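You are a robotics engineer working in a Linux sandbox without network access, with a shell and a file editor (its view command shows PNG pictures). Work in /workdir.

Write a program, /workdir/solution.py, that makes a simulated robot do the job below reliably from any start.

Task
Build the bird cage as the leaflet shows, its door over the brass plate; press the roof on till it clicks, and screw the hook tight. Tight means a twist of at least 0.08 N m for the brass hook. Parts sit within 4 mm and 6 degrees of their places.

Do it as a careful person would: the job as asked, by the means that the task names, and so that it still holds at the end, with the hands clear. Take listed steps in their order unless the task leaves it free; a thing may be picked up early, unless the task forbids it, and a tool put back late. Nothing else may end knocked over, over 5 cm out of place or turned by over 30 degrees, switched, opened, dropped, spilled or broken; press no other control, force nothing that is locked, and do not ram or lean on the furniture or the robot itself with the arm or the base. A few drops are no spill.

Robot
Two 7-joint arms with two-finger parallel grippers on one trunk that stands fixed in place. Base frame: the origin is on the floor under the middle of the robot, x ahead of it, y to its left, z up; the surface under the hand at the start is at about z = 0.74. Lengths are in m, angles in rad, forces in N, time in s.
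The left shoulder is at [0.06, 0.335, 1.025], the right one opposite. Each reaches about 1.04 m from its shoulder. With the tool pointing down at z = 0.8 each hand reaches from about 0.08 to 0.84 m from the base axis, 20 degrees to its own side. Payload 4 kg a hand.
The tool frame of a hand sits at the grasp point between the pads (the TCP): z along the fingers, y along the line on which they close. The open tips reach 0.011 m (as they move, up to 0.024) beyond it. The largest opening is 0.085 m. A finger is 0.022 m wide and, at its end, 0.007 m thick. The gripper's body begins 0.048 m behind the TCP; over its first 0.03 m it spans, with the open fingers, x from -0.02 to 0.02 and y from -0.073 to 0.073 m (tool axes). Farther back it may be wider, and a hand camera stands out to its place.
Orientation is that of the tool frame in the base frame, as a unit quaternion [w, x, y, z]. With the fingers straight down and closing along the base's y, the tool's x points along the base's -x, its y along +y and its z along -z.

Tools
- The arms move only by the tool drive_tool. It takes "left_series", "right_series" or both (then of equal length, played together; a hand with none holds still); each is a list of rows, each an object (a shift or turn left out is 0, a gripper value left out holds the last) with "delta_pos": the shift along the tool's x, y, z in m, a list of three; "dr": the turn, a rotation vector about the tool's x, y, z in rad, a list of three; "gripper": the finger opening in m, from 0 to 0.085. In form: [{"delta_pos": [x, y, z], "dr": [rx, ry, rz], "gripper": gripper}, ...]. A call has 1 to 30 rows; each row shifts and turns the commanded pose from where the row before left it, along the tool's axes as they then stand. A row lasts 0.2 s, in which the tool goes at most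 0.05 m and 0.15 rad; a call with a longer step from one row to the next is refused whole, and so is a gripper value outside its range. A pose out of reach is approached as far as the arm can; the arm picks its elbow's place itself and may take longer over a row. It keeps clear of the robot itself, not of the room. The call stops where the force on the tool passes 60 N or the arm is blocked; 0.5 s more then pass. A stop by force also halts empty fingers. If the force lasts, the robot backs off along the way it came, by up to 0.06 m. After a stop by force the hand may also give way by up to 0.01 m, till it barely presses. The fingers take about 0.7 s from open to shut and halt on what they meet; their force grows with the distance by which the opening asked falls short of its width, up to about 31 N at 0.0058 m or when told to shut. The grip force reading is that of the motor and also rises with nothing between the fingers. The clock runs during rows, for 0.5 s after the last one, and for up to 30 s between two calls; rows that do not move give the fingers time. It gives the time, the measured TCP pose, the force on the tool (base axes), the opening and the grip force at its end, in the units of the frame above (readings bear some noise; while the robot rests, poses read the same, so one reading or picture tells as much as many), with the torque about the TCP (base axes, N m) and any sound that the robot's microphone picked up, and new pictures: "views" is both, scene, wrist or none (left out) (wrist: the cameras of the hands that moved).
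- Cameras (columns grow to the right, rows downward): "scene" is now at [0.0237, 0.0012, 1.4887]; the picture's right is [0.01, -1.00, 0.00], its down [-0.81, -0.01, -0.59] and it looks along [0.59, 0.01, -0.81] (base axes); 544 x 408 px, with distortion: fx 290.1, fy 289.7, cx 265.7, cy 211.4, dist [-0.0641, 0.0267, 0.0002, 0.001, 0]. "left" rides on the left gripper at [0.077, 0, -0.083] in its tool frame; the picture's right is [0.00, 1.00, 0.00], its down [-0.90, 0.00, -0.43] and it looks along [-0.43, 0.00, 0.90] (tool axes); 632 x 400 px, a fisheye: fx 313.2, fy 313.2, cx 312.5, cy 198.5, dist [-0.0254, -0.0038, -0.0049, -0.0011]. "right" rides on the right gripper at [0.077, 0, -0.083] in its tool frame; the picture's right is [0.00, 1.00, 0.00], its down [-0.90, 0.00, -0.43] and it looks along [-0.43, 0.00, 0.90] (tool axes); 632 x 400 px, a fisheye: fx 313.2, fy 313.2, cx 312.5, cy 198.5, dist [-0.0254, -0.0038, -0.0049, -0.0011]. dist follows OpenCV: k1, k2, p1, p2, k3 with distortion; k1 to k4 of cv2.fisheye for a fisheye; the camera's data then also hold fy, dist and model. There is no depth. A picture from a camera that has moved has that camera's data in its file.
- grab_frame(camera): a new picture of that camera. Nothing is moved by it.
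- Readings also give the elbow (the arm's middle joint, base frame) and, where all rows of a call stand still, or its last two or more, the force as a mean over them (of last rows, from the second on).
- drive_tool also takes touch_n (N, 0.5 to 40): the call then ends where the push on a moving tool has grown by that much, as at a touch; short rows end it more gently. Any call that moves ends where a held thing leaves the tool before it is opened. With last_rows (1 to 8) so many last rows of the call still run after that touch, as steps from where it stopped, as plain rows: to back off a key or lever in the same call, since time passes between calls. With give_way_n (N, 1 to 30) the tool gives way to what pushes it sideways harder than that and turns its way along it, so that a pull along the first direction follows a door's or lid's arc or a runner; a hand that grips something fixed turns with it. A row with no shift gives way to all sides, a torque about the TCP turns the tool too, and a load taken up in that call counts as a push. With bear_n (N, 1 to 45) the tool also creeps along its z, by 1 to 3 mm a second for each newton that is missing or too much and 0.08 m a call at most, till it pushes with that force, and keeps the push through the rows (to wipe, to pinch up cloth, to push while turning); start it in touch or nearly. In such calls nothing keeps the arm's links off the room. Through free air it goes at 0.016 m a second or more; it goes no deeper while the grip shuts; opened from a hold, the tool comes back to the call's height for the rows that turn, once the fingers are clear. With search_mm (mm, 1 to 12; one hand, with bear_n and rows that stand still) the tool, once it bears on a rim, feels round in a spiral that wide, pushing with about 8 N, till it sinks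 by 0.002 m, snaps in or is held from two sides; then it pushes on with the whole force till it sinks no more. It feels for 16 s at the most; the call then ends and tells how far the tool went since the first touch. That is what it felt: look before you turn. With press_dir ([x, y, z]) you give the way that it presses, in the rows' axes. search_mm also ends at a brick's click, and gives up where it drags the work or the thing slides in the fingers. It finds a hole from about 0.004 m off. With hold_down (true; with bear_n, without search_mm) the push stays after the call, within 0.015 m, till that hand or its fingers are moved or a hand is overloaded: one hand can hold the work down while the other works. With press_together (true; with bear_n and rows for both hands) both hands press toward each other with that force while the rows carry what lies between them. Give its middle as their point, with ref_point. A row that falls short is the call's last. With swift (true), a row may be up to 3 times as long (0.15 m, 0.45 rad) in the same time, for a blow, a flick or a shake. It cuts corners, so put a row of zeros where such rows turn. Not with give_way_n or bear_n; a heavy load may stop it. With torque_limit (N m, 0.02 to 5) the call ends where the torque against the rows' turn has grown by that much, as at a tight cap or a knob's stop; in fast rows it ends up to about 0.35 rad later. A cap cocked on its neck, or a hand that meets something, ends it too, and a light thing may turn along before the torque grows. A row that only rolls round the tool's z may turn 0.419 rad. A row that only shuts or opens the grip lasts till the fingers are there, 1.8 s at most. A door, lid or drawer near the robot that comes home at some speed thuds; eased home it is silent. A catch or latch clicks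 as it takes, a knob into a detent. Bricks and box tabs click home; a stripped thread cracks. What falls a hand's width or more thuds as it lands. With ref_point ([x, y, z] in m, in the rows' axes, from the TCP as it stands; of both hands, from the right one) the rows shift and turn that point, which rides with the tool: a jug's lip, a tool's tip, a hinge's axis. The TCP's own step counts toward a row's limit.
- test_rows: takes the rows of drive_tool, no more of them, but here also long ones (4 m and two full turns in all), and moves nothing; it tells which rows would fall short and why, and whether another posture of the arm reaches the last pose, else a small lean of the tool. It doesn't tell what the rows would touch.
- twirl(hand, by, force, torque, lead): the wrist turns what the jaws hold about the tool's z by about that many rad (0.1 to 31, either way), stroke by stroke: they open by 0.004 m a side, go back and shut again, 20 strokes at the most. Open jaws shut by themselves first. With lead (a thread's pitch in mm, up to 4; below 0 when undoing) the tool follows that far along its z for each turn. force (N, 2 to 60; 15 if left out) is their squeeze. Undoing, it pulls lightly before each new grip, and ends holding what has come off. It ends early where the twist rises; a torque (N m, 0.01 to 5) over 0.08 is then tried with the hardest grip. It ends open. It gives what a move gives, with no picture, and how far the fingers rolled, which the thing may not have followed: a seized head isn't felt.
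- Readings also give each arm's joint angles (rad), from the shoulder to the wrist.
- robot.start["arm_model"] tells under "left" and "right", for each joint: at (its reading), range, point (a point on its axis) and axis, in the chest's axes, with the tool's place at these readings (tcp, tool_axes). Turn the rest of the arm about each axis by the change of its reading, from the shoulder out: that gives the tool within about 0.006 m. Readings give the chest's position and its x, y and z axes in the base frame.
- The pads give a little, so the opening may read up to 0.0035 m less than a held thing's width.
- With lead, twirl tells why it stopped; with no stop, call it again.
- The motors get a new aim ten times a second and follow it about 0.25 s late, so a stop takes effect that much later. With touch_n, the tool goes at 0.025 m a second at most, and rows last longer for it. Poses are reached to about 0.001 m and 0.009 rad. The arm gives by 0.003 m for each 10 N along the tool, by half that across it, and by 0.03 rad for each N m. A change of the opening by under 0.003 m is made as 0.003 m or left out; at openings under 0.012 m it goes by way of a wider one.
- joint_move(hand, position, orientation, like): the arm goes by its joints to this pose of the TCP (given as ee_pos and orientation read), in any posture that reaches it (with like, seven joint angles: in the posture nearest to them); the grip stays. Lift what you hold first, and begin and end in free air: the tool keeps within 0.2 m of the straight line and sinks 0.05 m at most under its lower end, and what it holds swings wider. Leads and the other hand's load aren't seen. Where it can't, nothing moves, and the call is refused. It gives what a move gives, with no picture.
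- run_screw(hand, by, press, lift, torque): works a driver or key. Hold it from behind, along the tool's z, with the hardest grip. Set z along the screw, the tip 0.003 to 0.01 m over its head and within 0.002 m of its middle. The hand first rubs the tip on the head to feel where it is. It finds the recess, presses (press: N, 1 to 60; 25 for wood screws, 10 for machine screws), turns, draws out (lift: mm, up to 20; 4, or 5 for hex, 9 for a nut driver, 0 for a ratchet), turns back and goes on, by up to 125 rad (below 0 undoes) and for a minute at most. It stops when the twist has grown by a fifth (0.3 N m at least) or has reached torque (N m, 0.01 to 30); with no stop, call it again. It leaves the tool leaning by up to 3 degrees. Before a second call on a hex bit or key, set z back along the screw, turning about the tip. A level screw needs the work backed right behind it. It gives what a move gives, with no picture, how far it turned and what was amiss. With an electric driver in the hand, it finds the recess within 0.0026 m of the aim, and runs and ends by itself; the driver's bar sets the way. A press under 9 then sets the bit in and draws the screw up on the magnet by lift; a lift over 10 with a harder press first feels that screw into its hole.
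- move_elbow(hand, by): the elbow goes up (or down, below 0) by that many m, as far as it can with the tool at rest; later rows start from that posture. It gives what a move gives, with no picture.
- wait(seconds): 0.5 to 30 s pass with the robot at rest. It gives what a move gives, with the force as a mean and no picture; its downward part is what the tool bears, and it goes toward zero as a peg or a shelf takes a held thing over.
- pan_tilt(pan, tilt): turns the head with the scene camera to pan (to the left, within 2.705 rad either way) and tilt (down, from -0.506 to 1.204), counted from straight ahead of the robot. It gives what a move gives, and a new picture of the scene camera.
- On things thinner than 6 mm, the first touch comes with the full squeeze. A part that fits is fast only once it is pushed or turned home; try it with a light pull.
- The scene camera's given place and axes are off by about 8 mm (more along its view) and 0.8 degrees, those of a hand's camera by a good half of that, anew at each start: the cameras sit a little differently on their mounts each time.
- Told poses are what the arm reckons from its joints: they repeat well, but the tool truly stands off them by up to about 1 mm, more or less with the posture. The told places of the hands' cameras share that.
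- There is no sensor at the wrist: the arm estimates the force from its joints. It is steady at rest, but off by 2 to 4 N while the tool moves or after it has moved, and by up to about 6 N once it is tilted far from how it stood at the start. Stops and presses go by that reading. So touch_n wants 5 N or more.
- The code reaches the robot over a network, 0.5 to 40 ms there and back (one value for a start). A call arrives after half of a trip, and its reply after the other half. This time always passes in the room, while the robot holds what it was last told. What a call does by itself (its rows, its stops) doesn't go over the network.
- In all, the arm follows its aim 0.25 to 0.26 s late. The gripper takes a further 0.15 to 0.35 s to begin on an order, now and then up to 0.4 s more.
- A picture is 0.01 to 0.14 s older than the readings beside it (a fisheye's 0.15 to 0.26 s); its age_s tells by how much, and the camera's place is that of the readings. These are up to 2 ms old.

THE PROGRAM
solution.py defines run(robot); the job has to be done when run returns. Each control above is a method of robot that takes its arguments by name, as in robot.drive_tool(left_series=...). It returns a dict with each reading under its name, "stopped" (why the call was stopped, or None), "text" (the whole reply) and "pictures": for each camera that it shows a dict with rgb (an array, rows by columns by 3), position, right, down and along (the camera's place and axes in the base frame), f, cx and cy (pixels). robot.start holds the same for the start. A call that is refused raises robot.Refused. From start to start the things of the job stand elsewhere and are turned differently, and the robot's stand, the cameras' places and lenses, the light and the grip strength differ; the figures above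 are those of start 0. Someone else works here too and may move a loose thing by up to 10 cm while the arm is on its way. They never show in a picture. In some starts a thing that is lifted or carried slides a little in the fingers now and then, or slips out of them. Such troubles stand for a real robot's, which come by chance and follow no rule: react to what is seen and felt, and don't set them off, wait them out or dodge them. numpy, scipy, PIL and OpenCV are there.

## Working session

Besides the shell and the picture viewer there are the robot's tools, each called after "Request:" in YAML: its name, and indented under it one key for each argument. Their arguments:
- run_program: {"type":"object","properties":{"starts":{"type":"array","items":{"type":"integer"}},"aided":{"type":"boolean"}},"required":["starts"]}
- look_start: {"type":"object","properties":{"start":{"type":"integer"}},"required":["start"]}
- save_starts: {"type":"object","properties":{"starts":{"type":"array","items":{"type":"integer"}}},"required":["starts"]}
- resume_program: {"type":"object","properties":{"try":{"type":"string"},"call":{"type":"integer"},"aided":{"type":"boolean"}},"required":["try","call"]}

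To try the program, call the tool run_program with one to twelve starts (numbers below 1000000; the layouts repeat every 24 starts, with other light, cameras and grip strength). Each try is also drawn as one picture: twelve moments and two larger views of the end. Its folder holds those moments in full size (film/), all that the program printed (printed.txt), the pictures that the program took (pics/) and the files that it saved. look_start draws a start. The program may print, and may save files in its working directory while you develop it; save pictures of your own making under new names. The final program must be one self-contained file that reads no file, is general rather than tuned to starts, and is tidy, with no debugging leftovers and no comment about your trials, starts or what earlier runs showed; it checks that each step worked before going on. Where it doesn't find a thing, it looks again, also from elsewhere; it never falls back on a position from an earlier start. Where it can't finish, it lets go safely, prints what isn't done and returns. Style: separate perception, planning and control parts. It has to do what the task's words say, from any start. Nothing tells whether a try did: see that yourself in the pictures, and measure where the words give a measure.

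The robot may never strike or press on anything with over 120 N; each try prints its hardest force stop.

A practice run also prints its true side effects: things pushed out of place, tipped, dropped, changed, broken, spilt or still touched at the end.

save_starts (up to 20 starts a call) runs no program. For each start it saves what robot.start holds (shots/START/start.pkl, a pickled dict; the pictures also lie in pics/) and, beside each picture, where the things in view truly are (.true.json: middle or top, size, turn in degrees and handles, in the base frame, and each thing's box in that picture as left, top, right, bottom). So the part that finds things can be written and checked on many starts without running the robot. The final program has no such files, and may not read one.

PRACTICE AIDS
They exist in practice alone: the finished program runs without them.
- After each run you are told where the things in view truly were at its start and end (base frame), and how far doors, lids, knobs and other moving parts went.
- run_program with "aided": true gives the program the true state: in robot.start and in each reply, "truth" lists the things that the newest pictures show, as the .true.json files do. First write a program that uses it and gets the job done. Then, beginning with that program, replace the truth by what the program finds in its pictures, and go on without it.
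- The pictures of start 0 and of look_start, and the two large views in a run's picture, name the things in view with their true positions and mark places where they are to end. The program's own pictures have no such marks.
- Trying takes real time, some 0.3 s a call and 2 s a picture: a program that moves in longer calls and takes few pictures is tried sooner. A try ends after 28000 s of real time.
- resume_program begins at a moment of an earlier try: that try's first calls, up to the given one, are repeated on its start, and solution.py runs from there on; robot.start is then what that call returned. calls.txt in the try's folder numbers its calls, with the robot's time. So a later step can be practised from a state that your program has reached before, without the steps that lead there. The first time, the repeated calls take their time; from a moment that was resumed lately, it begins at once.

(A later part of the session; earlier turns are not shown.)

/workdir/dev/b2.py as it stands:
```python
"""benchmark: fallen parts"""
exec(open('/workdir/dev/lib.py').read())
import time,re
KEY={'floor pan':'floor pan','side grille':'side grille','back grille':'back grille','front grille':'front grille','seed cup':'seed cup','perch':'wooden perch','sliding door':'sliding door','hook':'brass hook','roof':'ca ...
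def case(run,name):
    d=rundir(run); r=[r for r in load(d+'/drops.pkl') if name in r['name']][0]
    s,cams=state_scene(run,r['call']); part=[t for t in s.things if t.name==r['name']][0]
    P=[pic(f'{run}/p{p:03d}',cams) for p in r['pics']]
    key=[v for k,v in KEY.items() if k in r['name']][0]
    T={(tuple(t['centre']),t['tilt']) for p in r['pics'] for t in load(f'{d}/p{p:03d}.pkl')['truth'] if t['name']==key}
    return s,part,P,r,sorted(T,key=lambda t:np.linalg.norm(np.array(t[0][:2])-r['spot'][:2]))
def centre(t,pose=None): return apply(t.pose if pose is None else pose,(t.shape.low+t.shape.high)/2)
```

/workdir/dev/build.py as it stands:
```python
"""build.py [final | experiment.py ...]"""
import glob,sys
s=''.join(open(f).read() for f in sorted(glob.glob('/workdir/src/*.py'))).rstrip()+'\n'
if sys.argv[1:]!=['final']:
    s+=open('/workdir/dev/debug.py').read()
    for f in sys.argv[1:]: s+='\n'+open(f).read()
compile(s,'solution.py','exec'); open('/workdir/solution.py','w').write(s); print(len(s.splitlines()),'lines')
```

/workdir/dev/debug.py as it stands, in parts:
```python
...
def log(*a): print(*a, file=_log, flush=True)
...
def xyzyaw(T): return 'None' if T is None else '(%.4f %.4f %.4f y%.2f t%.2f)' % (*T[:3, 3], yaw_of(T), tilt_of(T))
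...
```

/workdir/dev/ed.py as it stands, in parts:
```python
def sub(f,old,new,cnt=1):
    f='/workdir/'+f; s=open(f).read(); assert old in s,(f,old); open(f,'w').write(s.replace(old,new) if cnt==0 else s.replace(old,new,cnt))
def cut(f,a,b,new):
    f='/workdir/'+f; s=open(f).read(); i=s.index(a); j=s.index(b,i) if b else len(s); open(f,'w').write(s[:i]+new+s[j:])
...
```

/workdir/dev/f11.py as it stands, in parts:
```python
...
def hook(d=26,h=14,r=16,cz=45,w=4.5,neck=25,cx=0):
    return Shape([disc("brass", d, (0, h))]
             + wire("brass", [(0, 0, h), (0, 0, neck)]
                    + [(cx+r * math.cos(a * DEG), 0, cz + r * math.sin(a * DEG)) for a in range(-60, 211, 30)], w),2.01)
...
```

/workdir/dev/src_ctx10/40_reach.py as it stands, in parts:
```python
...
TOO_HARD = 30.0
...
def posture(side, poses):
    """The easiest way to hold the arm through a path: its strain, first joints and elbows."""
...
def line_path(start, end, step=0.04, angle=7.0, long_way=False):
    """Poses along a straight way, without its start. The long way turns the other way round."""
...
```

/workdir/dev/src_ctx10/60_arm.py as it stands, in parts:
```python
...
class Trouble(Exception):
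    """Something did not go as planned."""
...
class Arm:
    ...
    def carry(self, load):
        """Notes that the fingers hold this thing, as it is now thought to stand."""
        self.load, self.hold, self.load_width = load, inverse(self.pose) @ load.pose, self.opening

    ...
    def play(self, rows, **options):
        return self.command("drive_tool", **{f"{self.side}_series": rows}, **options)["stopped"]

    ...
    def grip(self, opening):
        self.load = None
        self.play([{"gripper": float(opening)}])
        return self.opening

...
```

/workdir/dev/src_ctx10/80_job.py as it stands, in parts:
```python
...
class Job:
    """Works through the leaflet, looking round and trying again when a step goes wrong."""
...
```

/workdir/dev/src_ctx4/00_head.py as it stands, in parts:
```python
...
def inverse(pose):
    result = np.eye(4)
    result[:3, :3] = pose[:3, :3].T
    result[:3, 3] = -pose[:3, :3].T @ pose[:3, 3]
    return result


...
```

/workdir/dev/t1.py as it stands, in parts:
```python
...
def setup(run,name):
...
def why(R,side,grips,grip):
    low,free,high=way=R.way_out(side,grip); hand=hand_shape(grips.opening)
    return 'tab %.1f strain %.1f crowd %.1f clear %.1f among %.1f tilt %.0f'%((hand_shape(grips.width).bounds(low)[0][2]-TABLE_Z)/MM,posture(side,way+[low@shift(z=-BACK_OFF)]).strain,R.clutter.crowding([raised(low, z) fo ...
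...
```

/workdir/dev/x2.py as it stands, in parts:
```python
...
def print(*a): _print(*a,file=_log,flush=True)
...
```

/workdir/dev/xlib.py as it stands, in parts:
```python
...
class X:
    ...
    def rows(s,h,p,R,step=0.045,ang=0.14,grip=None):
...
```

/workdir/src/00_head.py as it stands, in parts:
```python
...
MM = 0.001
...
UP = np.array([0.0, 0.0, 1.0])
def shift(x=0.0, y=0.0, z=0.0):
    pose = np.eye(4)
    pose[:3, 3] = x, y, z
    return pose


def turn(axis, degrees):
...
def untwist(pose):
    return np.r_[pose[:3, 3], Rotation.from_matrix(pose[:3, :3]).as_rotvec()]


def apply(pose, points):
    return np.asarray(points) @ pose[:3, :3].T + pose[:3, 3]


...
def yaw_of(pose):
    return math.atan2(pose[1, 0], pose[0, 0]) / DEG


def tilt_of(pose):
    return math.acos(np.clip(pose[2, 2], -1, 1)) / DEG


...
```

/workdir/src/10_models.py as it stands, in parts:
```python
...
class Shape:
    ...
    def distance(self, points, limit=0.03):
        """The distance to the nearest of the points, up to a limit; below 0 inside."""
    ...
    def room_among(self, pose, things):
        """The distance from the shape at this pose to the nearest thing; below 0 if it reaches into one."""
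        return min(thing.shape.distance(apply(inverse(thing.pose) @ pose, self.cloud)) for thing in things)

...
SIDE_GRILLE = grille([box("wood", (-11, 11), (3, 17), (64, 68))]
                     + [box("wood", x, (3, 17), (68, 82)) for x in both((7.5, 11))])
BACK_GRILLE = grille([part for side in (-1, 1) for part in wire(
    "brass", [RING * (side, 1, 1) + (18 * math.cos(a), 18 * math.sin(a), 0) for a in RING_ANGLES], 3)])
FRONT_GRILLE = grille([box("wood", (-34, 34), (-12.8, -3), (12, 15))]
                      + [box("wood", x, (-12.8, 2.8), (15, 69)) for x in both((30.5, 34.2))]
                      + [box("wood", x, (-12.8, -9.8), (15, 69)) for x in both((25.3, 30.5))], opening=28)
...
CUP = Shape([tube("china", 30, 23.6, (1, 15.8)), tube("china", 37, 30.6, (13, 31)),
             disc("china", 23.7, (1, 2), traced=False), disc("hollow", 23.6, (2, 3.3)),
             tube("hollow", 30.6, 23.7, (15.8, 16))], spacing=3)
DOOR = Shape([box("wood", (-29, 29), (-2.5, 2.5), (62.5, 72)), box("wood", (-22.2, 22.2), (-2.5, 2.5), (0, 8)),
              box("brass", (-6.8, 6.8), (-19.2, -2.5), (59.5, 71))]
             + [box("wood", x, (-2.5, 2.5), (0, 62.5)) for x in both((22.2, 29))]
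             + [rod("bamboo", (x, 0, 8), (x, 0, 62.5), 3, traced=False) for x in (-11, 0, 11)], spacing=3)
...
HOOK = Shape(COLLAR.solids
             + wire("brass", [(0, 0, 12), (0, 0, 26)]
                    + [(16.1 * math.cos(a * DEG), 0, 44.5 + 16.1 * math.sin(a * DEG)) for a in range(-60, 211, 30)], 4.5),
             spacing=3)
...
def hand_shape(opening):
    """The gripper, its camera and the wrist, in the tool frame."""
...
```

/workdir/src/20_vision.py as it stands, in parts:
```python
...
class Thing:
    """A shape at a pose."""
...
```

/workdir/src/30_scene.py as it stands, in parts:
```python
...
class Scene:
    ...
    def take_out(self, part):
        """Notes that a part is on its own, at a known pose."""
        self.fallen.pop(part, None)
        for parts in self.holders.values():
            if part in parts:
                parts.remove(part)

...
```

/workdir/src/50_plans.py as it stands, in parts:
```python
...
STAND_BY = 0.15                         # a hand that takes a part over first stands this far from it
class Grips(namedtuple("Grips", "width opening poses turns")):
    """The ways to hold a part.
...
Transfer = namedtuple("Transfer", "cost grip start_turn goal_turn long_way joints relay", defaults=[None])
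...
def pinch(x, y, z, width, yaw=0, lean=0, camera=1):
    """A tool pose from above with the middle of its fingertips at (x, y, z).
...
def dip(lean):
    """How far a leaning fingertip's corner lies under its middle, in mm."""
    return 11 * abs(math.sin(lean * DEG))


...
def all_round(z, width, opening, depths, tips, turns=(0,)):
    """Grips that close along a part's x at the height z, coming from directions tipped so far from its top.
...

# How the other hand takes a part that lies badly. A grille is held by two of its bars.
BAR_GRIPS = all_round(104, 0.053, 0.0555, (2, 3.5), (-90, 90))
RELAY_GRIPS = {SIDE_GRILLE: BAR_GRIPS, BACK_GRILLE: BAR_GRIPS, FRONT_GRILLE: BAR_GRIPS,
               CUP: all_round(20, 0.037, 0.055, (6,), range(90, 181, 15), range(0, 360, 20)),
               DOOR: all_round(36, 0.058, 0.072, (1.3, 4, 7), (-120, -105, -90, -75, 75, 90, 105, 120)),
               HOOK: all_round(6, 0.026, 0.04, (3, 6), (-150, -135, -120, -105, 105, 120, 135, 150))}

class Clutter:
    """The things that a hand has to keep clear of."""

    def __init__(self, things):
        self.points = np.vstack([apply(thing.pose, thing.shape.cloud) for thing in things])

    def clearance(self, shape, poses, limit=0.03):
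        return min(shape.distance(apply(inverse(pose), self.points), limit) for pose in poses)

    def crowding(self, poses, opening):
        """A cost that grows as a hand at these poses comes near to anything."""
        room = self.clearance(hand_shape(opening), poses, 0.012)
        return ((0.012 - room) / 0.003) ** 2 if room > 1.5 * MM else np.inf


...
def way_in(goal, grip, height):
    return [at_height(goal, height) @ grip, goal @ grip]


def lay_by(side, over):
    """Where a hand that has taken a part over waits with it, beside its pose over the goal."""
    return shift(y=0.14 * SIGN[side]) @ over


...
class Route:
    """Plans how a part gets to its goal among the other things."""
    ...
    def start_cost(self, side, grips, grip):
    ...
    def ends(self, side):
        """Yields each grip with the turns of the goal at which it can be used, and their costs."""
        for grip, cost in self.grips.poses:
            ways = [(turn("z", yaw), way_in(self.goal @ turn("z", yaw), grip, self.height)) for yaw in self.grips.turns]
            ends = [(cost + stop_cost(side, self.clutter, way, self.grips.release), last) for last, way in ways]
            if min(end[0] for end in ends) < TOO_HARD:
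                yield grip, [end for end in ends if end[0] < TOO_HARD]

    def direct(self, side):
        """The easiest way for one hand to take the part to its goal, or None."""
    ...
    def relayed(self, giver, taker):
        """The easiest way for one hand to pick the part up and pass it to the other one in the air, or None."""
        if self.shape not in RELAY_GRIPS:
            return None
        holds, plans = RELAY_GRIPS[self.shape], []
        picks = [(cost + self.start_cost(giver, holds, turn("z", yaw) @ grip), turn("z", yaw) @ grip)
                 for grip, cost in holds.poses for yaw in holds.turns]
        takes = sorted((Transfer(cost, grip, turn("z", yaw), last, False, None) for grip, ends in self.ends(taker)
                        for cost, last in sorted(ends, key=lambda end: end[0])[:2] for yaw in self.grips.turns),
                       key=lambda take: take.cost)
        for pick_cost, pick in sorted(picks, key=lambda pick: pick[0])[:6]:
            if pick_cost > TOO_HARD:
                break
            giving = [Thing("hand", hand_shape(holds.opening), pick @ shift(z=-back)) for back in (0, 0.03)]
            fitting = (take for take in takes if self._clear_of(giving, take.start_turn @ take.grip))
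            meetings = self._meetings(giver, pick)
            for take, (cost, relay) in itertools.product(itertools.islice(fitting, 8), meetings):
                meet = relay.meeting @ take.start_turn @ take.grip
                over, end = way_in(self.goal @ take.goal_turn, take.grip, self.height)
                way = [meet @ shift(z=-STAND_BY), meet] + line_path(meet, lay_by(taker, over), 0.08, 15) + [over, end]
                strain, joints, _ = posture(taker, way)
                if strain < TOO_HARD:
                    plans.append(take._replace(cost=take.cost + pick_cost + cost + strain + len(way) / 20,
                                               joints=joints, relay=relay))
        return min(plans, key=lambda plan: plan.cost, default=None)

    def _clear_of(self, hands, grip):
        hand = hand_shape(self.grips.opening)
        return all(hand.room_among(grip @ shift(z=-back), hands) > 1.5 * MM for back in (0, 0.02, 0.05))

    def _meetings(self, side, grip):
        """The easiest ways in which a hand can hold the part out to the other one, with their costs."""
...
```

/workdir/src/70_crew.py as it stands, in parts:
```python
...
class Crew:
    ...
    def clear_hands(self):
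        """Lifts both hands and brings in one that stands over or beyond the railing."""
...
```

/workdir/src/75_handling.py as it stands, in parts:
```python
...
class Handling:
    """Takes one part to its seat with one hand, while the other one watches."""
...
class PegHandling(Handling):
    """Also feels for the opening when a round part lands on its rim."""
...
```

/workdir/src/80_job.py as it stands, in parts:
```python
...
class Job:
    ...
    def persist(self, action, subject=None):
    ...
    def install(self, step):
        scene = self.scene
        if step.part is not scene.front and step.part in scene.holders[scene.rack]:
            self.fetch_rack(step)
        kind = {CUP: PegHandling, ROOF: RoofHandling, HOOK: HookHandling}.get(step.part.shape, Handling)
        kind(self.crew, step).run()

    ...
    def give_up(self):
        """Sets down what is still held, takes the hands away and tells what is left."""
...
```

```bash
cd /workdir/dev; cat > t2.py <<'E'
src=open('/workdir/dev/t1.py').read().split("if __name__")[0]; exec(src)
def dbg(run,name,giver,taker,holds):
    s,part,st,R,P=setup(run,name); print('==',run,name,xyzyaw(part.pose))
    picks=[(cost+R.start_cost(giver,holds,turn('z',yaw)@g),i,yaw,turn('z',yaw)@g) for i,(g,cost) in enumerate(holds.poses) for yaw in holds.turns]
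    picks.sort(key=lambda p:p[0]); print('feasible picks',sum(p[0]<TOO_HARD for p in picks),'of',len(picks))
    takes=[(cost,grip,turn('z',yaw),last) for grip,ends in R.ends(taker) for cost,last in sorted(ends,key=lambda e:e[0])[:2] for yaw in R.grips.turns]
    print('takes',len(takes))
    for c,i,yaw,g in picks[:6]:
        giving=[Thing('hand',hand_shape(holds.opening),g@shift(z=-b)) for b in (0,.03)]
        hand=hand_shape(R.grips.opening)
        rooms=[min(hand.room_among(t[2]@t[1]@shift(z=-b),giving) for b in (0,.02,.05)) for t in takes]
        print('  %.1f'%c,i,yaw,(g[:3,3]/MM).round(0),g[:3,2].round(2),why(R,giver,holds,g),'best room %.1f'%(max(rooms)/MM),'n',sum(r>1.5*MM for r in rooms),'meet',len(R._meetings(giver,g)) if c<TOO_HARD else '-')
    return s,part,st,R,P
if __name__=='__main__':
    def bars(x,z,tips): return [(shift(x=x*MM)@g,c) for g,c in all_round(z,0.053,0.0555,(2,3.5),tips).poses]
    B=Grips(0.053,0.0555,[p for x in (-25,0,25) for z in (45,104) for p in bars(x,z,(-120,-105,-90,-75,-60,60,75,90,105,120))],(0,))
    dbg('34s0','side','left','right',B); dbg('34s2','back','left','right',B)
    dbg('34s0','hook','right','left',RELAY_GRIPS[HOOK]); dbg('34s0','first seed','right','left',RELAY_GRIPS[CUP])
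E
OMP_NUM_THREADS=1 python3 t2.py
```

```text
== 34s0 side (0.6819 0.2056 0.7591 y-92.21 t34.41)
feasible picks 12 of 240
takes 82
  0.0 142 0 [ -0. -15. 112.] [ 0.    0.87 -0.5 ] tab 96.9 strain 0.0 crowd 0.0 clear 4.7 among 4.7 tilt 26 best room 2.5 n 5 meet 158
  0.0 62 0 [-25. -15. 112.] [ 0.    0.87 -0.5 ] tab 96.9 strain 0.0 crowd 0.0 clear 4.6 among 4.6 tilt 26 best room 2.7 n 4 meet 158
  0.0 222 0 [ 25. -15. 112.] [ 0.    0.87 -0.5 ] tab 97.0 strain 0.0 crowd 0.0 clear 4.9 among 4.9 tilt 26 best room 2.9 n 8 meet 159
  0.5 223 0 [ 25. -15. 112.] [-0.    0.87 -0.5 ] tab 97.0 strain 0.5 crowd 0.0 clear 4.9 among 5.6 tilt 26 best room 5.5 n 13 meet 133
  0.8 143 0 [  0. -15. 112.] [-0.    0.87 -0.5 ] tab 96.9 strain 0.8 crowd 0.0 clear 4.7 among 5.5 tilt 26 best room 2.9 n 14 meet 133
  0.8 63 0 [-25. -15. 112.] [-0.    0.87 -0.5 ] tab 96.9 strain 0.8 crowd 0.0 clear 4.6 among 5.3 tilt 26 best room 4.2 n 9 meet 135
== 34s2 back (0.7569 0.2138 0.7917 y-116.49 t89.48)
feasible picks 8 of 240
takes 14
  0.0 174 0 [25. 16. 49.] [ 0.   -0.97 -0.26] tab 45.9 strain 0.0 crowd 0.0 clear 18.8 among 19.0 tilt 14 best room 30.0 n 14 meet 159
  0.0 94 0 [-0. 16. 49.] [ 0.   -0.97 -0.26] tab 45.7 strain 0.0 crowd 0.0 clear 19.1 among 18.5 tilt 14 best room 30.0 n 14 meet 159
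  0.3 170 0 [25. 17. 45.] [ 0. -1. -0.] tab 48.4 strain 0.3 crowd 0.0 clear 25.0 among 24.1 tilt 1 best room 30.0 n 14 meet 146
  1.5 172 0 [25. 18. 50.] [ 0.   -0.97 -0.26] tab 47.3 strain 0.0 crowd 0.0 clear 18.8 among 18.9 tilt 14 best room 30.0 n 14 meet 159
  1.5 92 0 [-0. 18. 50.] [ 0.   -0.97 -0.26] tab 47.2 strain 0.0 crowd 0.0 clear 19.1 among 18.6 tilt 14 best room 30.0 n 14 meet 159
  1.9 168 0 [25. 18. 45.] [ 0. -1. -0.] tab 49.9 strain 0.4 crowd 0.0 clear 25.5 among 24.4 tilt 1 best room 30.0 n 14 meet 146
== 34s0 hook (0.5421 -0.3511 0.7549 y115.40 t100.89)
feasible picks 10 of 32
takes 0Traceback (most recent call last):
  File "/workdir/dev/t2.py", line 18, in <module>
    dbg('34s0','hook','right','left',RELAY_GRIPS[HOOK]); dbg('34s0','first seed','right','left',RELAY_GRIPS[CUP])
    ~~~^^^^^^^^^^^^^^^^^^^^^^^^^^^^^^^^^^^^^^^^^^^^^^^^
  File "/workdir/dev/t2.py", line 12, in dbg
    print('  %.1f'%c,i,yaw,(g[:3,3]/MM).round(0),g[:3,2].round(2),why(R,giver,holds,g),'best room %.1f'%(max(rooms)/MM),'n',sum(r>1.5*MM for r in rooms),'meet',len(R._meetings(giver,g)) if c<TOO_HARD else '-')
                                                                                                         ~~~^^^^^^^
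ValueError: max() iterable argument is empty
```

```bash
cd /workdir/dev; cat > t3.py <<'E'
exec(open('/workdir/dev/t2.py').read().split("if __name__")[0])
dbg('34s0','first seed','right','left',RELAY_GRIPS[CUP])
dbg('34s0','first seed','right','left',all_round(20, 0.037, 0.048, (6,), range(90, 181, 15), range(0, 360, 10)))
s,part,st,R,P=setup('34s0','hook')
L=all_round(6, 0.026, 0.04, (3, 6), (-75,-60, -45, 45, 60,75), (0,180))
for run in ('34s0','34s1','34s2','34s3','34s5','34s6','34s7','34s8'):
    try: s,part,st,R,P=setup(run,'hook')
    except Exception as e: print(run,repr(e)); continue
    R=Route(part,st.seat(),L,s.things)
    print(run,xyzyaw(part.pose),[None if p is None else (round(p.cost,1),p.grip[:3,2].round(2)) for p in (R.direct('right'),R.direct('left'))])
E
OMP_NUM_THREADS=1 python3 t3.py
```

```text
Traceback (most recent call last):
  File "/workdir/dev/t3.py", line 1, in <module>
    exec(open('/workdir/dev/t2.py').read().split("if __name__")[0])
    ~~~~^^^^^^^^^^^^^^^^^^^^^^^^^^^^^^^^^^^^^^^^^^^^^^^^^^^^^^^^^^^
  File "<string>", line 1
    src=open('/workdir/dev/t1.py').read().split("
                                                ^
SyntaxError: unterminated string literal (detected at line 1)
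```

```bash
cd /workdir/dev; sed -i '1s/.*/exec(open("\/workdir\/dev\/t2.py").read().rsplit("if __name__",1)[0])/' t3.py; OMP_NUM_THREADS=1 python3 t3.py
```

```text
== 34s0 first seed (0.7113 -0.1568 0.7744 y102.24 t167.00)
feasible picks 2 of 252
takes 180
  4.4 8 240 [-7.  4.  5.] [ 0.43 -0.25  0.87] tab 2.4 strain 2.3 crowd 2.1 clear 4.3 among 5.5 tilt 20 best room 22.0 n 96 meet 157
  9.8 10 240 [-4.  2.  4.] [ 0.22 -0.13  0.97] tab 4.9 strain 0.1 crowd 9.7 clear 1.3 among 2.2 tilt 8 best room 22.7 n 86 meet 156
  inf 0 0 [ -0. -17.  20.] [ 0.  1. -0.] tab -111.7 strain 6.1 crowd inf clear -12.7 among -8.6 tilt 102 best room 6.4 n 10 meet -
  inf 0 20 [  6. -16.  20.] [-0.34  0.94 -0.  ] tab -113.5 strain 1.8 crowd inf clear -18.5 among -9.0 tilt 103 best room 6.4 n 10 meet -
  inf 0 40 [ 11. -13.  20.] [-0.64  0.77 -0.  ] tab -113.2 strain 1.0 crowd inf clear -16.5 among -8.9 tilt 103 best room 6.4 n 10 meet -
  inf 0 60 [15. -8. 20.] [-0.87  0.5  -0.  ] tab -109.9 strain 0.9 crowd inf clear -11.3 among -8.5 tilt 101 best room 6.4 n 10 meet -
== 34s0 first seed (0.7113 -0.1568 0.7744 y102.24 t167.00)
feasible picks 4 of 504
takes 180
  1.2 8 250 [-8.  3.  5.] [ 0.47 -0.17  0.87] tab 1.5 strain 1.2 crowd 0.0 clear 9.2 among 8.8 tilt 22 best room 19.9 n 92 meet 160
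  4.2 8 240 [-7.  4.  5.] [ 0.43 -0.25  0.87] tab 2.4 strain 2.3 crowd 2.0 clear 4.8 among 6.3 tilt 20 best room 19.9 n 92 meet 157
  9.4 10 250 [-4.  1.  4.] [ 0.24 -0.09  0.97] tab 3.9 strain 0.0 crowd 9.4 clear 1.4 among 1.7 tilt 11 best room 20.8 n 90 meet 159
  9.8 10 240 [-4.  2.  4.] [ 0.22 -0.13  0.97] tab 4.9 strain 0.1 crowd 9.7 clear 1.3 among 2.2 tilt 8 best room 20.8 n 90 meet 156
  inf 0 0 [ -0. -17.  20.] [ 0.  1. -0.] tab -111.7 strain 6.1 crowd inf clear -12.7 among -5.6 tilt 102 best room 5.2 n 6 meet -
  inf 0 10 [  3. -17.  20.] [-0.17  0.98 -0.  ] tab -113.1 strain 1.6 crowd inf clear -7.6 among -6.8 tilt 103 best room 5.2 n 6 meet -
34s0 (0.5421 -0.3511 0.7549 y115.40 t100.89) [(np.float64(15.9), array([ 0.  , -0.97, -0.26])), None]
34s1 IndexError('list index out of range')
34s2 IndexError('list index out of range')
34s3 IndexError('list index out of range')
34s5 KeyError('hook')
34s6 (0.5426 -0.4554 0.7582 y-1.01 t0.95) [None, None]
34s7 IndexError('list index out of range')
34s8 (0.5284 -0.4401 0.7573 y0.18 t0.70) [None, None]
```

```bash
cd /workdir/dev; cat > t3.py <<'E'
exec(open("/workdir/dev/t2.py").read().rsplit("if __name__",1)[0])
s,part,st,R,P=setup('34s0','first seed')
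for g,t in (('right','left'),('left','right')):
    t0=time.time(); p=R.relayed(g,t); print(g,t,None if p is None else p.cost,time.time()-t0)
holds=RELAY_GRIPS[CUP]; pick=turn('z',240)@holds.poses[8][0]
taker='left'
takes = sorted((Transfer(cost, grip, turn("z", yaw), last, False, None) for grip, ends in R.ends(taker) for cost, last in sorted(ends, key=lambda end: end[0])[:2] for yaw in R.grips.turns), key=lambda take: take.cost)
giving = [Thing("hand", hand_shape(holds.opening), pick @ shift(z=-back)) for back in (0, 0.03)]
fit=[t for t in takes if R._clear_of(giving,t.start_turn@t.grip)]
print([(round(t.cost,1),round(yaw_of(t.start_turn))) for t in fit[:20]])
M=R._meetings('right',pick)
for take in fit[:24:3]:
    out=[]
    for cost,relay in M:
        meet = relay.meeting @ take.start_turn @ take.grip
        over, end = way_in(R.goal @ take.goal_turn, take.grip, R.height)
        way = [meet @ shift(z=-STAND_BY), meet] + line_path(meet, lay_by(taker, over), 0.08, 15) + [over, end]
        out.append((posture(taker,way).strain,posture(taker,way[:2]).strain,posture(taker,way[-3:]).strain))
    print(np.min(out,0))
E
OMP_NUM_THREADS=1 python3 t3.py
```

```text
right left 16.79517471481589 1.9175441265106201
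left right None 0.4828953742980957
[(np.float64(6.9), 20), (np.float64(6.9), 30), (np.float64(6.9), 40), (np.float64(6.9), 50), (np.float64(6.9), 60), (np.float64(6.9), 70), (np.float64(6.9), 80), (np.float64(6.9), 90), (np.float64(6.9), 100), (np.float64(6.9), 110), (np.float64(6.9), -170), (np.float64(6.9), -160), (np.float64(6.9), -150), (np.float64(6.9), -140), (np.float64(6.9), -130), (np.float64(6.9), -120), (np.float64(6.9), -110), (np.float64(6.9), -100), (np.float64(6.9), -90), (np.float64(6.9), -80)]
[0.33 0.3  0.25]
[0.25 0.03 0.25]
[0.25 0.01 0.25]
[0.25 0.   0.25]
[0.55 0.44 0.25]
[0.64 0.48 0.25]
[0.44 0.43 0.25]
[0.5  0.04 0.5 ]
```

```bash
cd /workdir; grep -B3 -H "slipped out" runs/0[23]*/log.txt | sed -E 's/ q \[[^]]*\]//; s/ +/ /g' | cut -c1-260
```

```text
runs/033_start10/log.txt-== lift first side grille 
runs/033_start10/log.txt- #99 l drive 11 [0.7055, 0.2457, 1.0654] F [-0.3, 1.3, -1.6] [-0.03, 0.04, -0.02] w 0.0 ey 0.39 t 274.5
runs/033_start10/log.txt- >> stopped in row 10 (left hand): the held thing left the tool; the commanded pose is now the measured one
runs/033_start10/log.txt:TROUBLE the first side grille slipped out of the fingers #99
--
runs/033_start11/log.txt-== lift second side grille 
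runs/033_start11/log.txt- #170 l drive 12 [0.7686, 0.225, 0.9743] F [0.6, 0.1, -1.0] [0.12, 0.21, 0.19] w 0.0 ey 0.19 t 370.9
runs/033_start11/log.txt- >> stopped in row 7 (left hand): the held thing left the tool; the commanded pose is now the measured one
runs/033_start11/log.txt:TROUBLE the second side grille slipped out of the fingers #170
--
runs/033_start11/log.txt-== lift first seed cup 
runs/033_start11/log.txt- #348 r drive 12 [0.5657, -0.1772, 0.9075] F [0.4, 0.7, 2.8] [-0.26, 0.09, 0.12] w 0.0226 ey -0.35 t 709.0
runs/033_start11/log.txt- >> stopped in row 9 (right hand): the held thing left the tool; the commanded pose is now the measured one
runs/033_start11/log.txt:TROUBLE the first seed cup slipped out of the fingers #348
```

```bash
cd /workdir; cat > /tmp/e1.py <<'E'
exec(open('dev/ed.py').read())
cut(P,'# How the other hand takes a part that lies badly.','class Clutter:','''def bar_grips(heights):
    """Grips on two bars of a grille, from either face. The fingertips' ends just fit between the bars."""
    return Grips(0.053, 0.0555, [(shift(x * MM, 0, z * MM) @ turn("x", face + tip) @ pinch(0, 0, dip(tip) - depth, 0.053, 90, 0, camera),
                                  (x / 25) ** 2 + (tip / 10) ** 2 + 3.5 - depth)
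                                 for x in (-25, 0, 25) for z in heights for face in (-90, 90) for tip in range(-30, 31, 15)
                                 for depth in (2, 3.5) for camera in (1, -1)], (0,))


LYING_HOOK_GRIPS = all_round(6, 0.026, 0.04, (3, 6), (-75, -60, -45, 45, 60, 75), (0, 180))
# How the other hand takes a part that lies badly, to hand it over.
RELAY_GRIPS = {SIDE_GRILLE: bar_grips((45, 104)), BACK_GRILLE: bar_grips((45, 104)), FRONT_GRILLE: bar_grips((104,)),
               CUP: all_round(20, 0.037, 0.052, (6,), range(90, 181, 15), range(0, 360, 15)),
               DOOR: all_round(36, 0.058, 0.072, (1.3, 4, 7), (-120, -105, -90, -75, 75, 90, 105, 120))}


''')
sub(P,'''                 for grip, cost in holds.poses for yaw in holds.turns]
''','''                 for grip, cost in holds.poses for yaw in holds.turns
                 if hand_shape(holds.opening).distance(apply(inverse(grip), self.shape.cloud)) > -MM]
''')
sub(J,'''        kind = {CUP''','''        if step.part is scene.hook and tilt_of(scene.hook.pose) > 45:
            PegHandling(self.crew, step._replace(grips=LYING_HOOK_GRIPS)).run()
            scene.take_out(scene.hook)      # it now stands on its stud, to be taken anew from above
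        kind = {CUP''')
E
cat dev/ed.py; python3 /tmp/e1.py; cd dev; OMP_NUM_THREADS=1 python3 p3.py 34s0,34s2 'grille|cup|door' & OMP_NUM_THREADS=1 python3 p3.py 34s1,34s3,34s5,34s6,34s7,34s8 'grille|door'; wait
```

```text
def sub(f,old,new,cnt=1):
    f='/workdir/'+f; s=open(f).read(); assert old in s,(f,old); open(f,'w').write(s.replace(old,new) if cnt==0 else s.replace(old,new,cnt))
def cut(f,a,b,new):
    f='/workdir/'+f; s=open(f).read(); i=s.index(a); j=s.index(b,i) if b else len(s); open(f,'w').write(s[:i]+new+s[j:])
M,V,S,R,P,A,J=['src/%s.py'%n for n in('10_models','20_vision','30_scene','40_reach','50_plans','60_arm','70_job')]
C,H,J,Q='src/70_crew.py','src/75_handling.py','src/80_job.py','src/25_search.py'
34s1 second side  [0.778, 0.216, 0.831] tilt 0 near 2.1 1s
34s1 sliding door [0.548, -0.388, 0.792] tilt 2 near 3.5 0s
34s3 front grille [0.689, 0.223, 0.83] tilt 1 near 2.3 1s
34s3 sliding door [0.488, -0.336, 0.793] tilt 2 near 3.9 0s
34s5 second side  [0.803, 0.288, 0.832] tilt 3 near - 0s | far - 0s | relay - 0s | relay2 - 0s
34s5 sliding door [0.608, -0.411, 0.751] tilt 90 near 6.1 0s
34s6 back grille [0.831, 0.162, 0.831] tilt 0 near 5.7 0s
34s0 first side g [0.729, 0.204, 0.816] tilt 34 near - 0s | far - 0s | relay 11.3 5s
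34s6 sliding door [0.683, -0.503, 0.745] tilt 74 near - 0s | far - 0s | relay 6.9 3s
34s0 first seed c [0.715, -0.158, 0.759] tilt 167 near - 0s | far - 0s | relay 10.8 3s
34s0 second seed  [0.507, -0.182, 0.759] tilt 87 near 11.8 0s
34s7 front grille [0.645, 0.388, 0.759] tilt 85 near - 0s | far - 0s | relay 5.0 3s
34s7 sliding door [0.461, -0.256, 0.794] tilt 2 near 3.3 0s
34s8 first side g [0.725, 0.249, 0.831] tilt 0 near 11.8 0s
34s8 sliding door [0.676, -0.553, 0.751] tilt 90 near 5.6 0s
34s0 sliding door [0.57, -0.456, 0.745] tilt 73 near - 0s | far - 0s | relay 4.5 3s
34s2 back grille [0.691, 0.247, 0.813] tilt 89 near - 0s | far - 0s | relay 8.2 3s
34s2 first seed c [0.464, -0.153, 0.755] tilt 0 near 8.7 1s
34s2 second seed  [0.619, -0.146, 0.77] tilt 74 near 8.7 0s
34s2 sliding door [0.503, -0.383, 0.793] tilt 3 near 6.0 0s
```

```bash
cd /workdir; cat > dev/e15.py <<'E'
_lift0 = Handling.lift
DROP = {}
def _drop_lift(self, arm, trail):
    s = self.scene
    if 'rng' not in DROP:
        DROP['rng'] = np.random.default_rng(SEED + int(abs(s.door_holder.pose[0, 3]) * 1e4) + int(abs(s.door_holder.pose[1, 3]) * 1e4))
    rng = DROP['rng']
    chance = [p for k, p in CHANCE.items() if k in self.part.name][0]
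    if self.part in DROP or rng.random() > chance:
        DROP[self.part] = True
        return _lift0(self, arm, trail)
    DROP[self.part] = True
    low, free, high = trail; arm.carry(self.part)
    way = line_path(low, free, 0.01) + line_path(free, high, 0.025)
    k = int(rng.integers(min(6, len(way) - 1), min(len(way), 11))); rows = []
    for pose in way[:k + 2]:
        step = untwist(inverse(arm.aim) @ pose); arm.aim = pose; rows.append({'delta_pos': step[:3].tolist(), 'dr': step[3:].tolist()})
    rows[k - 1]['gripper'] = arm.opening + 0.007
    arm.load = None; log('== DROP', self.part.name, k); arm.play(rows); arm.aim = arm.pose
    self.part.pose = arm.pose @ arm.hold
    raise Trouble(f"the {self.part.name} slipped out of the fingers")
Handling.lift = _drop_lift
def run(robot):
    job = Job(robot); failed = []
    job.crew.clear_hands(); job.persist(job.crew.survey)
    job.crew.clear_hands = lambda: None; job.crew.survey = lambda: None
    while job.steps:
        try: job.run()
        except Trouble:
            left = job.steps; job.steps = left[:1]; job.give_up(); failed.append(left[0].part.name); log('GAVE UP', left[0].part.name)
            job.steps = left[1:]
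            if left[0].part in job.scene.grilles + [job.scene.roof]:
                job.steps = [st for st in job.steps if left[0].part not in st.receivers]
    print('failed', failed)
SEED = 0
CHANCE = {'pan': 0.3, 'grille': 0.4, 'cup': 0.7, 'perch': 0.7, 'door': 0.8, 'roof': 0.3, 'hook': 0.8}
E
python3 dev/build.py dev/e15.py
```

```text
2464 lines
```

Request:
run_program:
  starts: [0,2,7,10]
  aided: true

```text
start 0: the program ran to its end; ended at 2594 s after 937 calls; force stops 0; side effects: none; picture: runs/035_start0/film.png
truly, at the start (base frame, m): side grille middle [0.72, 0.22, 0.832], turned -92.0 degrees; side grille middle [0.775, 0.218, 0.832], turned -92.0 degrees; back grille middle [0.844, 0.216, 0.832], turned -92.0 degrees; front grille middle [0.659, 0.222, 0.832], turned -92.0 degrees; sliding door middle [0.466, -0.299, 0.794], turned -90.0 degrees; floor pan middle [0.557, 0.195, 0.751], turned -89.0 degrees; wooden perch middle [0.511, 0.378, 0.772], turned -86.0 degrees; seed cup middle [0.48, -0.171, 0.755], turned -105.0 degrees; seed cup middle [0.55, -0.269, 0.755], turned -101.0 degrees; cage roof middle [0.728, -0.295, 0.771], turned -78.0 degrees; brass hook middle [0.476, -0.369, 0.79], turned 0.0 degrees; door holder middle [0.475, -0.324, 0.761], turned -90.0 degrees; perch holder middle [0.511, 0.378, 0.757], turned -86.0 degrees; cage frame middle [0.615, -0.02, 0.834], turned -90.0 degrees
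truly, at the end (base frame, m): side grille middle [0.677, 0.21, 0.832], turned -92.0 degrees; side grille middle [0.775, 0.218, 0.832], turned -92.0 degrees; back grille middle [0.843, 0.216, 0.832], turned -92.0 degrees; front grille middle [0.656, 0.222, 0.832], turned -92.0 degrees; sliding door middle [0.466, -0.299, 0.794], turned -90.0 degrees; floor pan middle [0.616, -0.02, 0.769], turned -90.0 degrees; wooden perch middle [0.511, 0.378, 0.772], turned -86.0 degrees; seed cup middle [0.48, -0.171, 0.755], turned -105.0 degrees; seed cup middle [0.55, -0.269, 0.755], turned -101.0 degrees; cage roof middle [0.615, -0.02, 0.952], turned -90.0 degrees; brass hook middle [0.476, -0.369, 0.79], turned 0.0 degrees; door holder middle [0.475, -0.324, 0.761], turned -90.0 degrees; perch holder middle [0.511, 0.378, 0.757], turned -86.0 degrees
The floor pan is in place.
Trouble: the first side grille slipped out of the fingers.
Trouble: the fingers did not close on the first side grille.
Trouble: the fingers did not close on the first side grille.
Trouble: the fingers did not close on the front grille.
Trouble: the fingers did not close on the front grille.
Trouble: the fingers did not close on the front grille.
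Not done: first side grille.
Trouble: the fingers did not close on the front grille.
Trouble: the fingers did not close on the front grille.
Trouble: the front grille is not where it was.
Trouble: the front grille is not where it was.
Trouble: the front grille is not where it was.
Trouble: the front grille is not where it was.
Not done: second side grille.
Trouble: the front grille is not where it was.
Trouble: the front grille is not where it was.
Trouble: the front grille is not where it was.
Trouble: the fingers did not close on the front grille.
Trouble: the fingers did not close on the front grille.
Trouble: the fingers did not close on the front grille.
Not done: back grille.
Trouble: the fingers did not close on the front grille.
Trouble: the fingers did not close on the front grille.
Trouble: the fingers did not close on the front grille.
Trouble: the front grille is not where it was.
Trouble: the front grille is not where it was.
Trouble: the front grille is not where it was.
Not done: front grille.
The roof is in place.
Trouble: there is no way to take the hook to its place.
Trouble: there is no way to take the hook to its place.
Trouble: there is no way to take the hook to its place.
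Trouble: there is no way to take the hook to its place.
Trouble: there is no way to take the hook to its place.
Trouble: there is no way to take the hook to its place.
Not done: hook.
failed ['first side grille', 'second side grille', 'back grille', 'front grille', 'hook']

start 2: the program ran to its end; ended at 3067 s after 1265 calls; force stops 0; side effects: cage cup1 broken; picture: runs/035_start2/film.png
truly, at the start (base frame, m): side grille middle [0.713, 0.21, 0.832], turned -91.0 degrees; side grille middle [0.768, 0.209, 0.832], turned -91.0 degrees; back grille middle [0.837, 0.207, 0.832], turned -91.0 degrees; front grille middle [0.652, 0.211, 0.832], turned -91.0 degrees; sliding door middle [0.503, -0.381, 0.794], turned -85.0 degrees; floor pan middle [0.533, 0.192, 0.751], turned -93.0 degrees; wooden perch middle [0.539, 0.378, 0.772], turned -66.0 degrees; seed cup middle [0.542, -0.197, 0.755], turned -92.0 degrees; seed cup middle [0.461, -0.15, 0.755], turned -70.0 degrees; cage roof middle [0.701, -0.264, 0.771], turned -90.0 degrees; brass hook middle [0.518, -0.45, 0.79], turned 5.0 degrees; cage frame middle [0.615, -0.02, 0.834], turned -90.0 degrees; door holder middle [0.514, -0.405, 0.761], turned -85.0 degrees
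truly, at the end (base frame, m): side grille middle [0.616, -0.109, 0.844], turned -1.0 degrees; side grille middle [0.618, 0.066, 0.844], turned 179.0 degrees; back grille middle [0.691, -0.022, 0.844], turned 89.0 degrees; front grille middle [0.517, -0.021, 0.844], turned -91.0 degrees; sliding door middle [0.555, -0.163, 0.752], turned 42.0 degrees; floor pan middle [0.616, -0.02, 0.769], turned -91.0 degrees; wooden perch middle [0.617, -0.023, 0.846], turned -91.0 degrees; seed cup middle [0.686, -0.066, 0.857], turned 157.0 degrees; seed cup middle [3.688, -4.994, -59.993], turned 46.0 degrees; cage roof middle [0.616, -0.022, 0.952], turned -91.0 degrees; brass hook middle [0.616, -0.022, 1.004], turned 1.0 degrees; door holder middle [0.514, -0.405, 0.761], turned -84.0 degrees; perch holder middle [0.539, 0.378, 0.757], turned -66.0 degrees
Trouble: the floor pan slipped out of the fingers.
Trouble: the floor pan slipped out of the fingers.
Trouble: the floor pan is not where it was.
The floor pan is in place.
The first side grille is in place.
The second side grille is in place.
The back grille is in place.
Trouble: the first seed cup slipped out of the fingers.
Not done: first seed cup.
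The second seed cup is in place.
Trouble: the perch slipped out of the fingers.
The perch is in place.
The front grille is in place.
Trouble: the sliding door slipped out of the fingers.
Not done: sliding door.
The roof is in place.
The hook is in place.
failed ['first seed cup', 'sliding door']

start 7: the program ran to its end; ended at 3720 s after 1564 calls; force stops 0; side effects: none; picture: runs/035_start7/film.png
truly, at the start (base frame, m): side grille middle [0.723, 0.251, 0.832], turned -98.0 degrees; side grille middle [0.777, 0.243, 0.832], turned -98.0 degrees; back grille middle [0.845, 0.234, 0.832], turned -98.0 degrees; front grille middle [0.662, 0.259, 0.832], turned -98.0 degrees; sliding door middle [0.462, -0.252, 0.794], turned -96.0 degrees; floor pan middle [0.536, 0.187, 0.751], turned -92.0 degrees; wooden perch middle [0.539, 0.392, 0.772], turned -89.0 degrees; seed cup middle [0.571, -0.176, 0.755], turned -92.0 degrees; seed cup middle [0.577, -0.281, 0.755], turned -85.0 degrees; cage roof middle [0.73, -0.27, 0.771], turned -86.0 degrees; brass hook middle [0.464, -0.322, 0.79], turned -6.0 degrees; door holder middle [0.468, -0.278, 0.761], turned -96.0 degrees; cage frame middle [0.615, -0.02, 0.834], turned -90.0 degrees; perch holder middle [0.539, 0.392, 0.757], turned -89.0 degrees
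truly, at the end (base frame, m): side grille middle [0.615, -0.108, 0.844], turned 0.0 degrees; side grille middle [0.615, 0.067, 0.844], turned 180.0 degrees; back grille middle [0.689, -0.02, 0.844], turned 90.0 degrees; front grille middle [0.515, -0.02, 0.844], turned -90.0 degrees; sliding door middle [0.455, 0.005, 0.744], turned -84.0 degrees; floor pan middle [0.616, -0.02, 0.769], turned -90.0 degrees; wooden perch middle [0.652, 0.396, 0.746], turned -89.0 degrees; seed cup middle [0.684, -0.063, 0.857], turned 165.0 degrees; seed cup middle [0.684, 0.023, 0.857], turned -97.0 degrees; cage roof middle [0.615, -0.02, 0.952], turned -90.0 degrees; brass hook middle [0.615, -0.02, 1.004], turned 2.0 degrees; door holder middle [0.468, -0.277, 0.761], turned -96.0 degrees; perch holder middle [0.539, 0.392, 0.757], turned -89.0 degrees
The floor pan is in place.
The first side grille is in place.
Trouble: the second side grille slipped out of the fingers.
The second side grille is in place.
Trouble: the back grille slipped out of the fingers.
The back grille is in place.
Trouble: the first seed cup slipped out of the fingers.
The first seed cup is in place.
The second seed cup is in place.
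Trouble: the perch slipped out of the fingers.
Not done: perch.
Trouble: the front grille slipped out of the fingers.
The front grille is in place.
Trouble: the sliding door slipped out of the fingers.
Trouble: there is no way to take the sliding door to its place.
Trouble: there is no way to take the sliding door to its place.
Trouble: there is no way to take the sliding door to its place.
Trouble: there is no way to take the sliding door to its place.
Trouble: there is no way to take the sliding door to its place.
Not done: sliding door.
The roof is in place.
The hook is in place.
failed ['perch', 'sliding door']

start 10: the program ran to its end; ended at 3227 s after 1432 calls; force stops 0; side effects: cage perch on the floor; picture: runs/035_start10/film.png
truly, at the start (base frame, m): side grille middle [0.724, 0.259, 0.832], turned -83.0 degrees; side grille middle [0.778, 0.265, 0.832], turned -83.0 degrees; back grille middle [0.846, 0.273, 0.832], turned -83.0 degrees; front grille middle [0.662, 0.252, 0.832], turned -83.0 degrees; sliding door middle [0.509, -0.363, 0.794], turned -126.0 degrees; floor pan middle [0.532, 0.18, 0.751], turned -87.0 degrees; wooden perch middle [0.503, 0.368, 0.772], turned -66.0 degrees; seed cup middle [0.512, -0.167, 0.755], turned -108.0 degrees; seed cup middle [0.517, -0.278, 0.755], turned -63.0 degrees; cage roof middle [0.693, -0.291, 0.771], turned -92.0 degrees; brass hook middle [0.476, -0.425, 0.79], turned -36.0 degrees; door holder middle [0.502, -0.388, 0.761], turned -126.0 degrees; cage frame middle [0.615, -0.02, 0.834], turned -90.0 degrees
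truly, at the end (base frame, m): side grille middle [0.612, -0.096, 0.844], turned 7.0 degrees; side grille middle [0.591, 0.078, 0.844], turned -173.0 degrees; back grille middle [0.676, -0.001, 0.844], turned 97.0 degrees; front grille middle [0.502, -0.021, 0.844], turned -83.0 degrees; sliding door middle [0.492, -0.021, 0.822], turned -83.0 degrees; floor pan middle [0.602, -0.009, 0.769], turned -83.0 degrees; wooden perch middle [0.199, 0.414, 0.006], turned -144.0 degrees; seed cup middle [0.676, -0.045, 0.857], turned 132.0 degrees; seed cup middle [0.666, 0.042, 0.857], turned 23.0 degrees; cage roof middle [0.601, -0.009, 0.952], turned -83.0 degrees; brass hook middle [0.474, -0.424, 0.79], turned -32.0 degrees; door holder middle [0.5, -0.388, 0.761], turned -127.0 degrees; perch holder middle [0.503, 0.368, 0.757], turned -66.0 degrees
The floor pan is in place.
The first side grille is in place.
The second side grille is in place.
The back grille is in place.
The first seed cup is in place.
The second seed cup is in place.
Trouble: the perch slipped out of the fingers.
Trouble: there is no way to take the perch to its place.
Not done: perch.
The front grille is in place.
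Trouble: the sliding door slipped out of the fingers.
The sliding door is in place.
The roof is in place.
Trouble: the hook slipped out of the fingers.
Not done: hook.
failed ['perch', 'hook']
```

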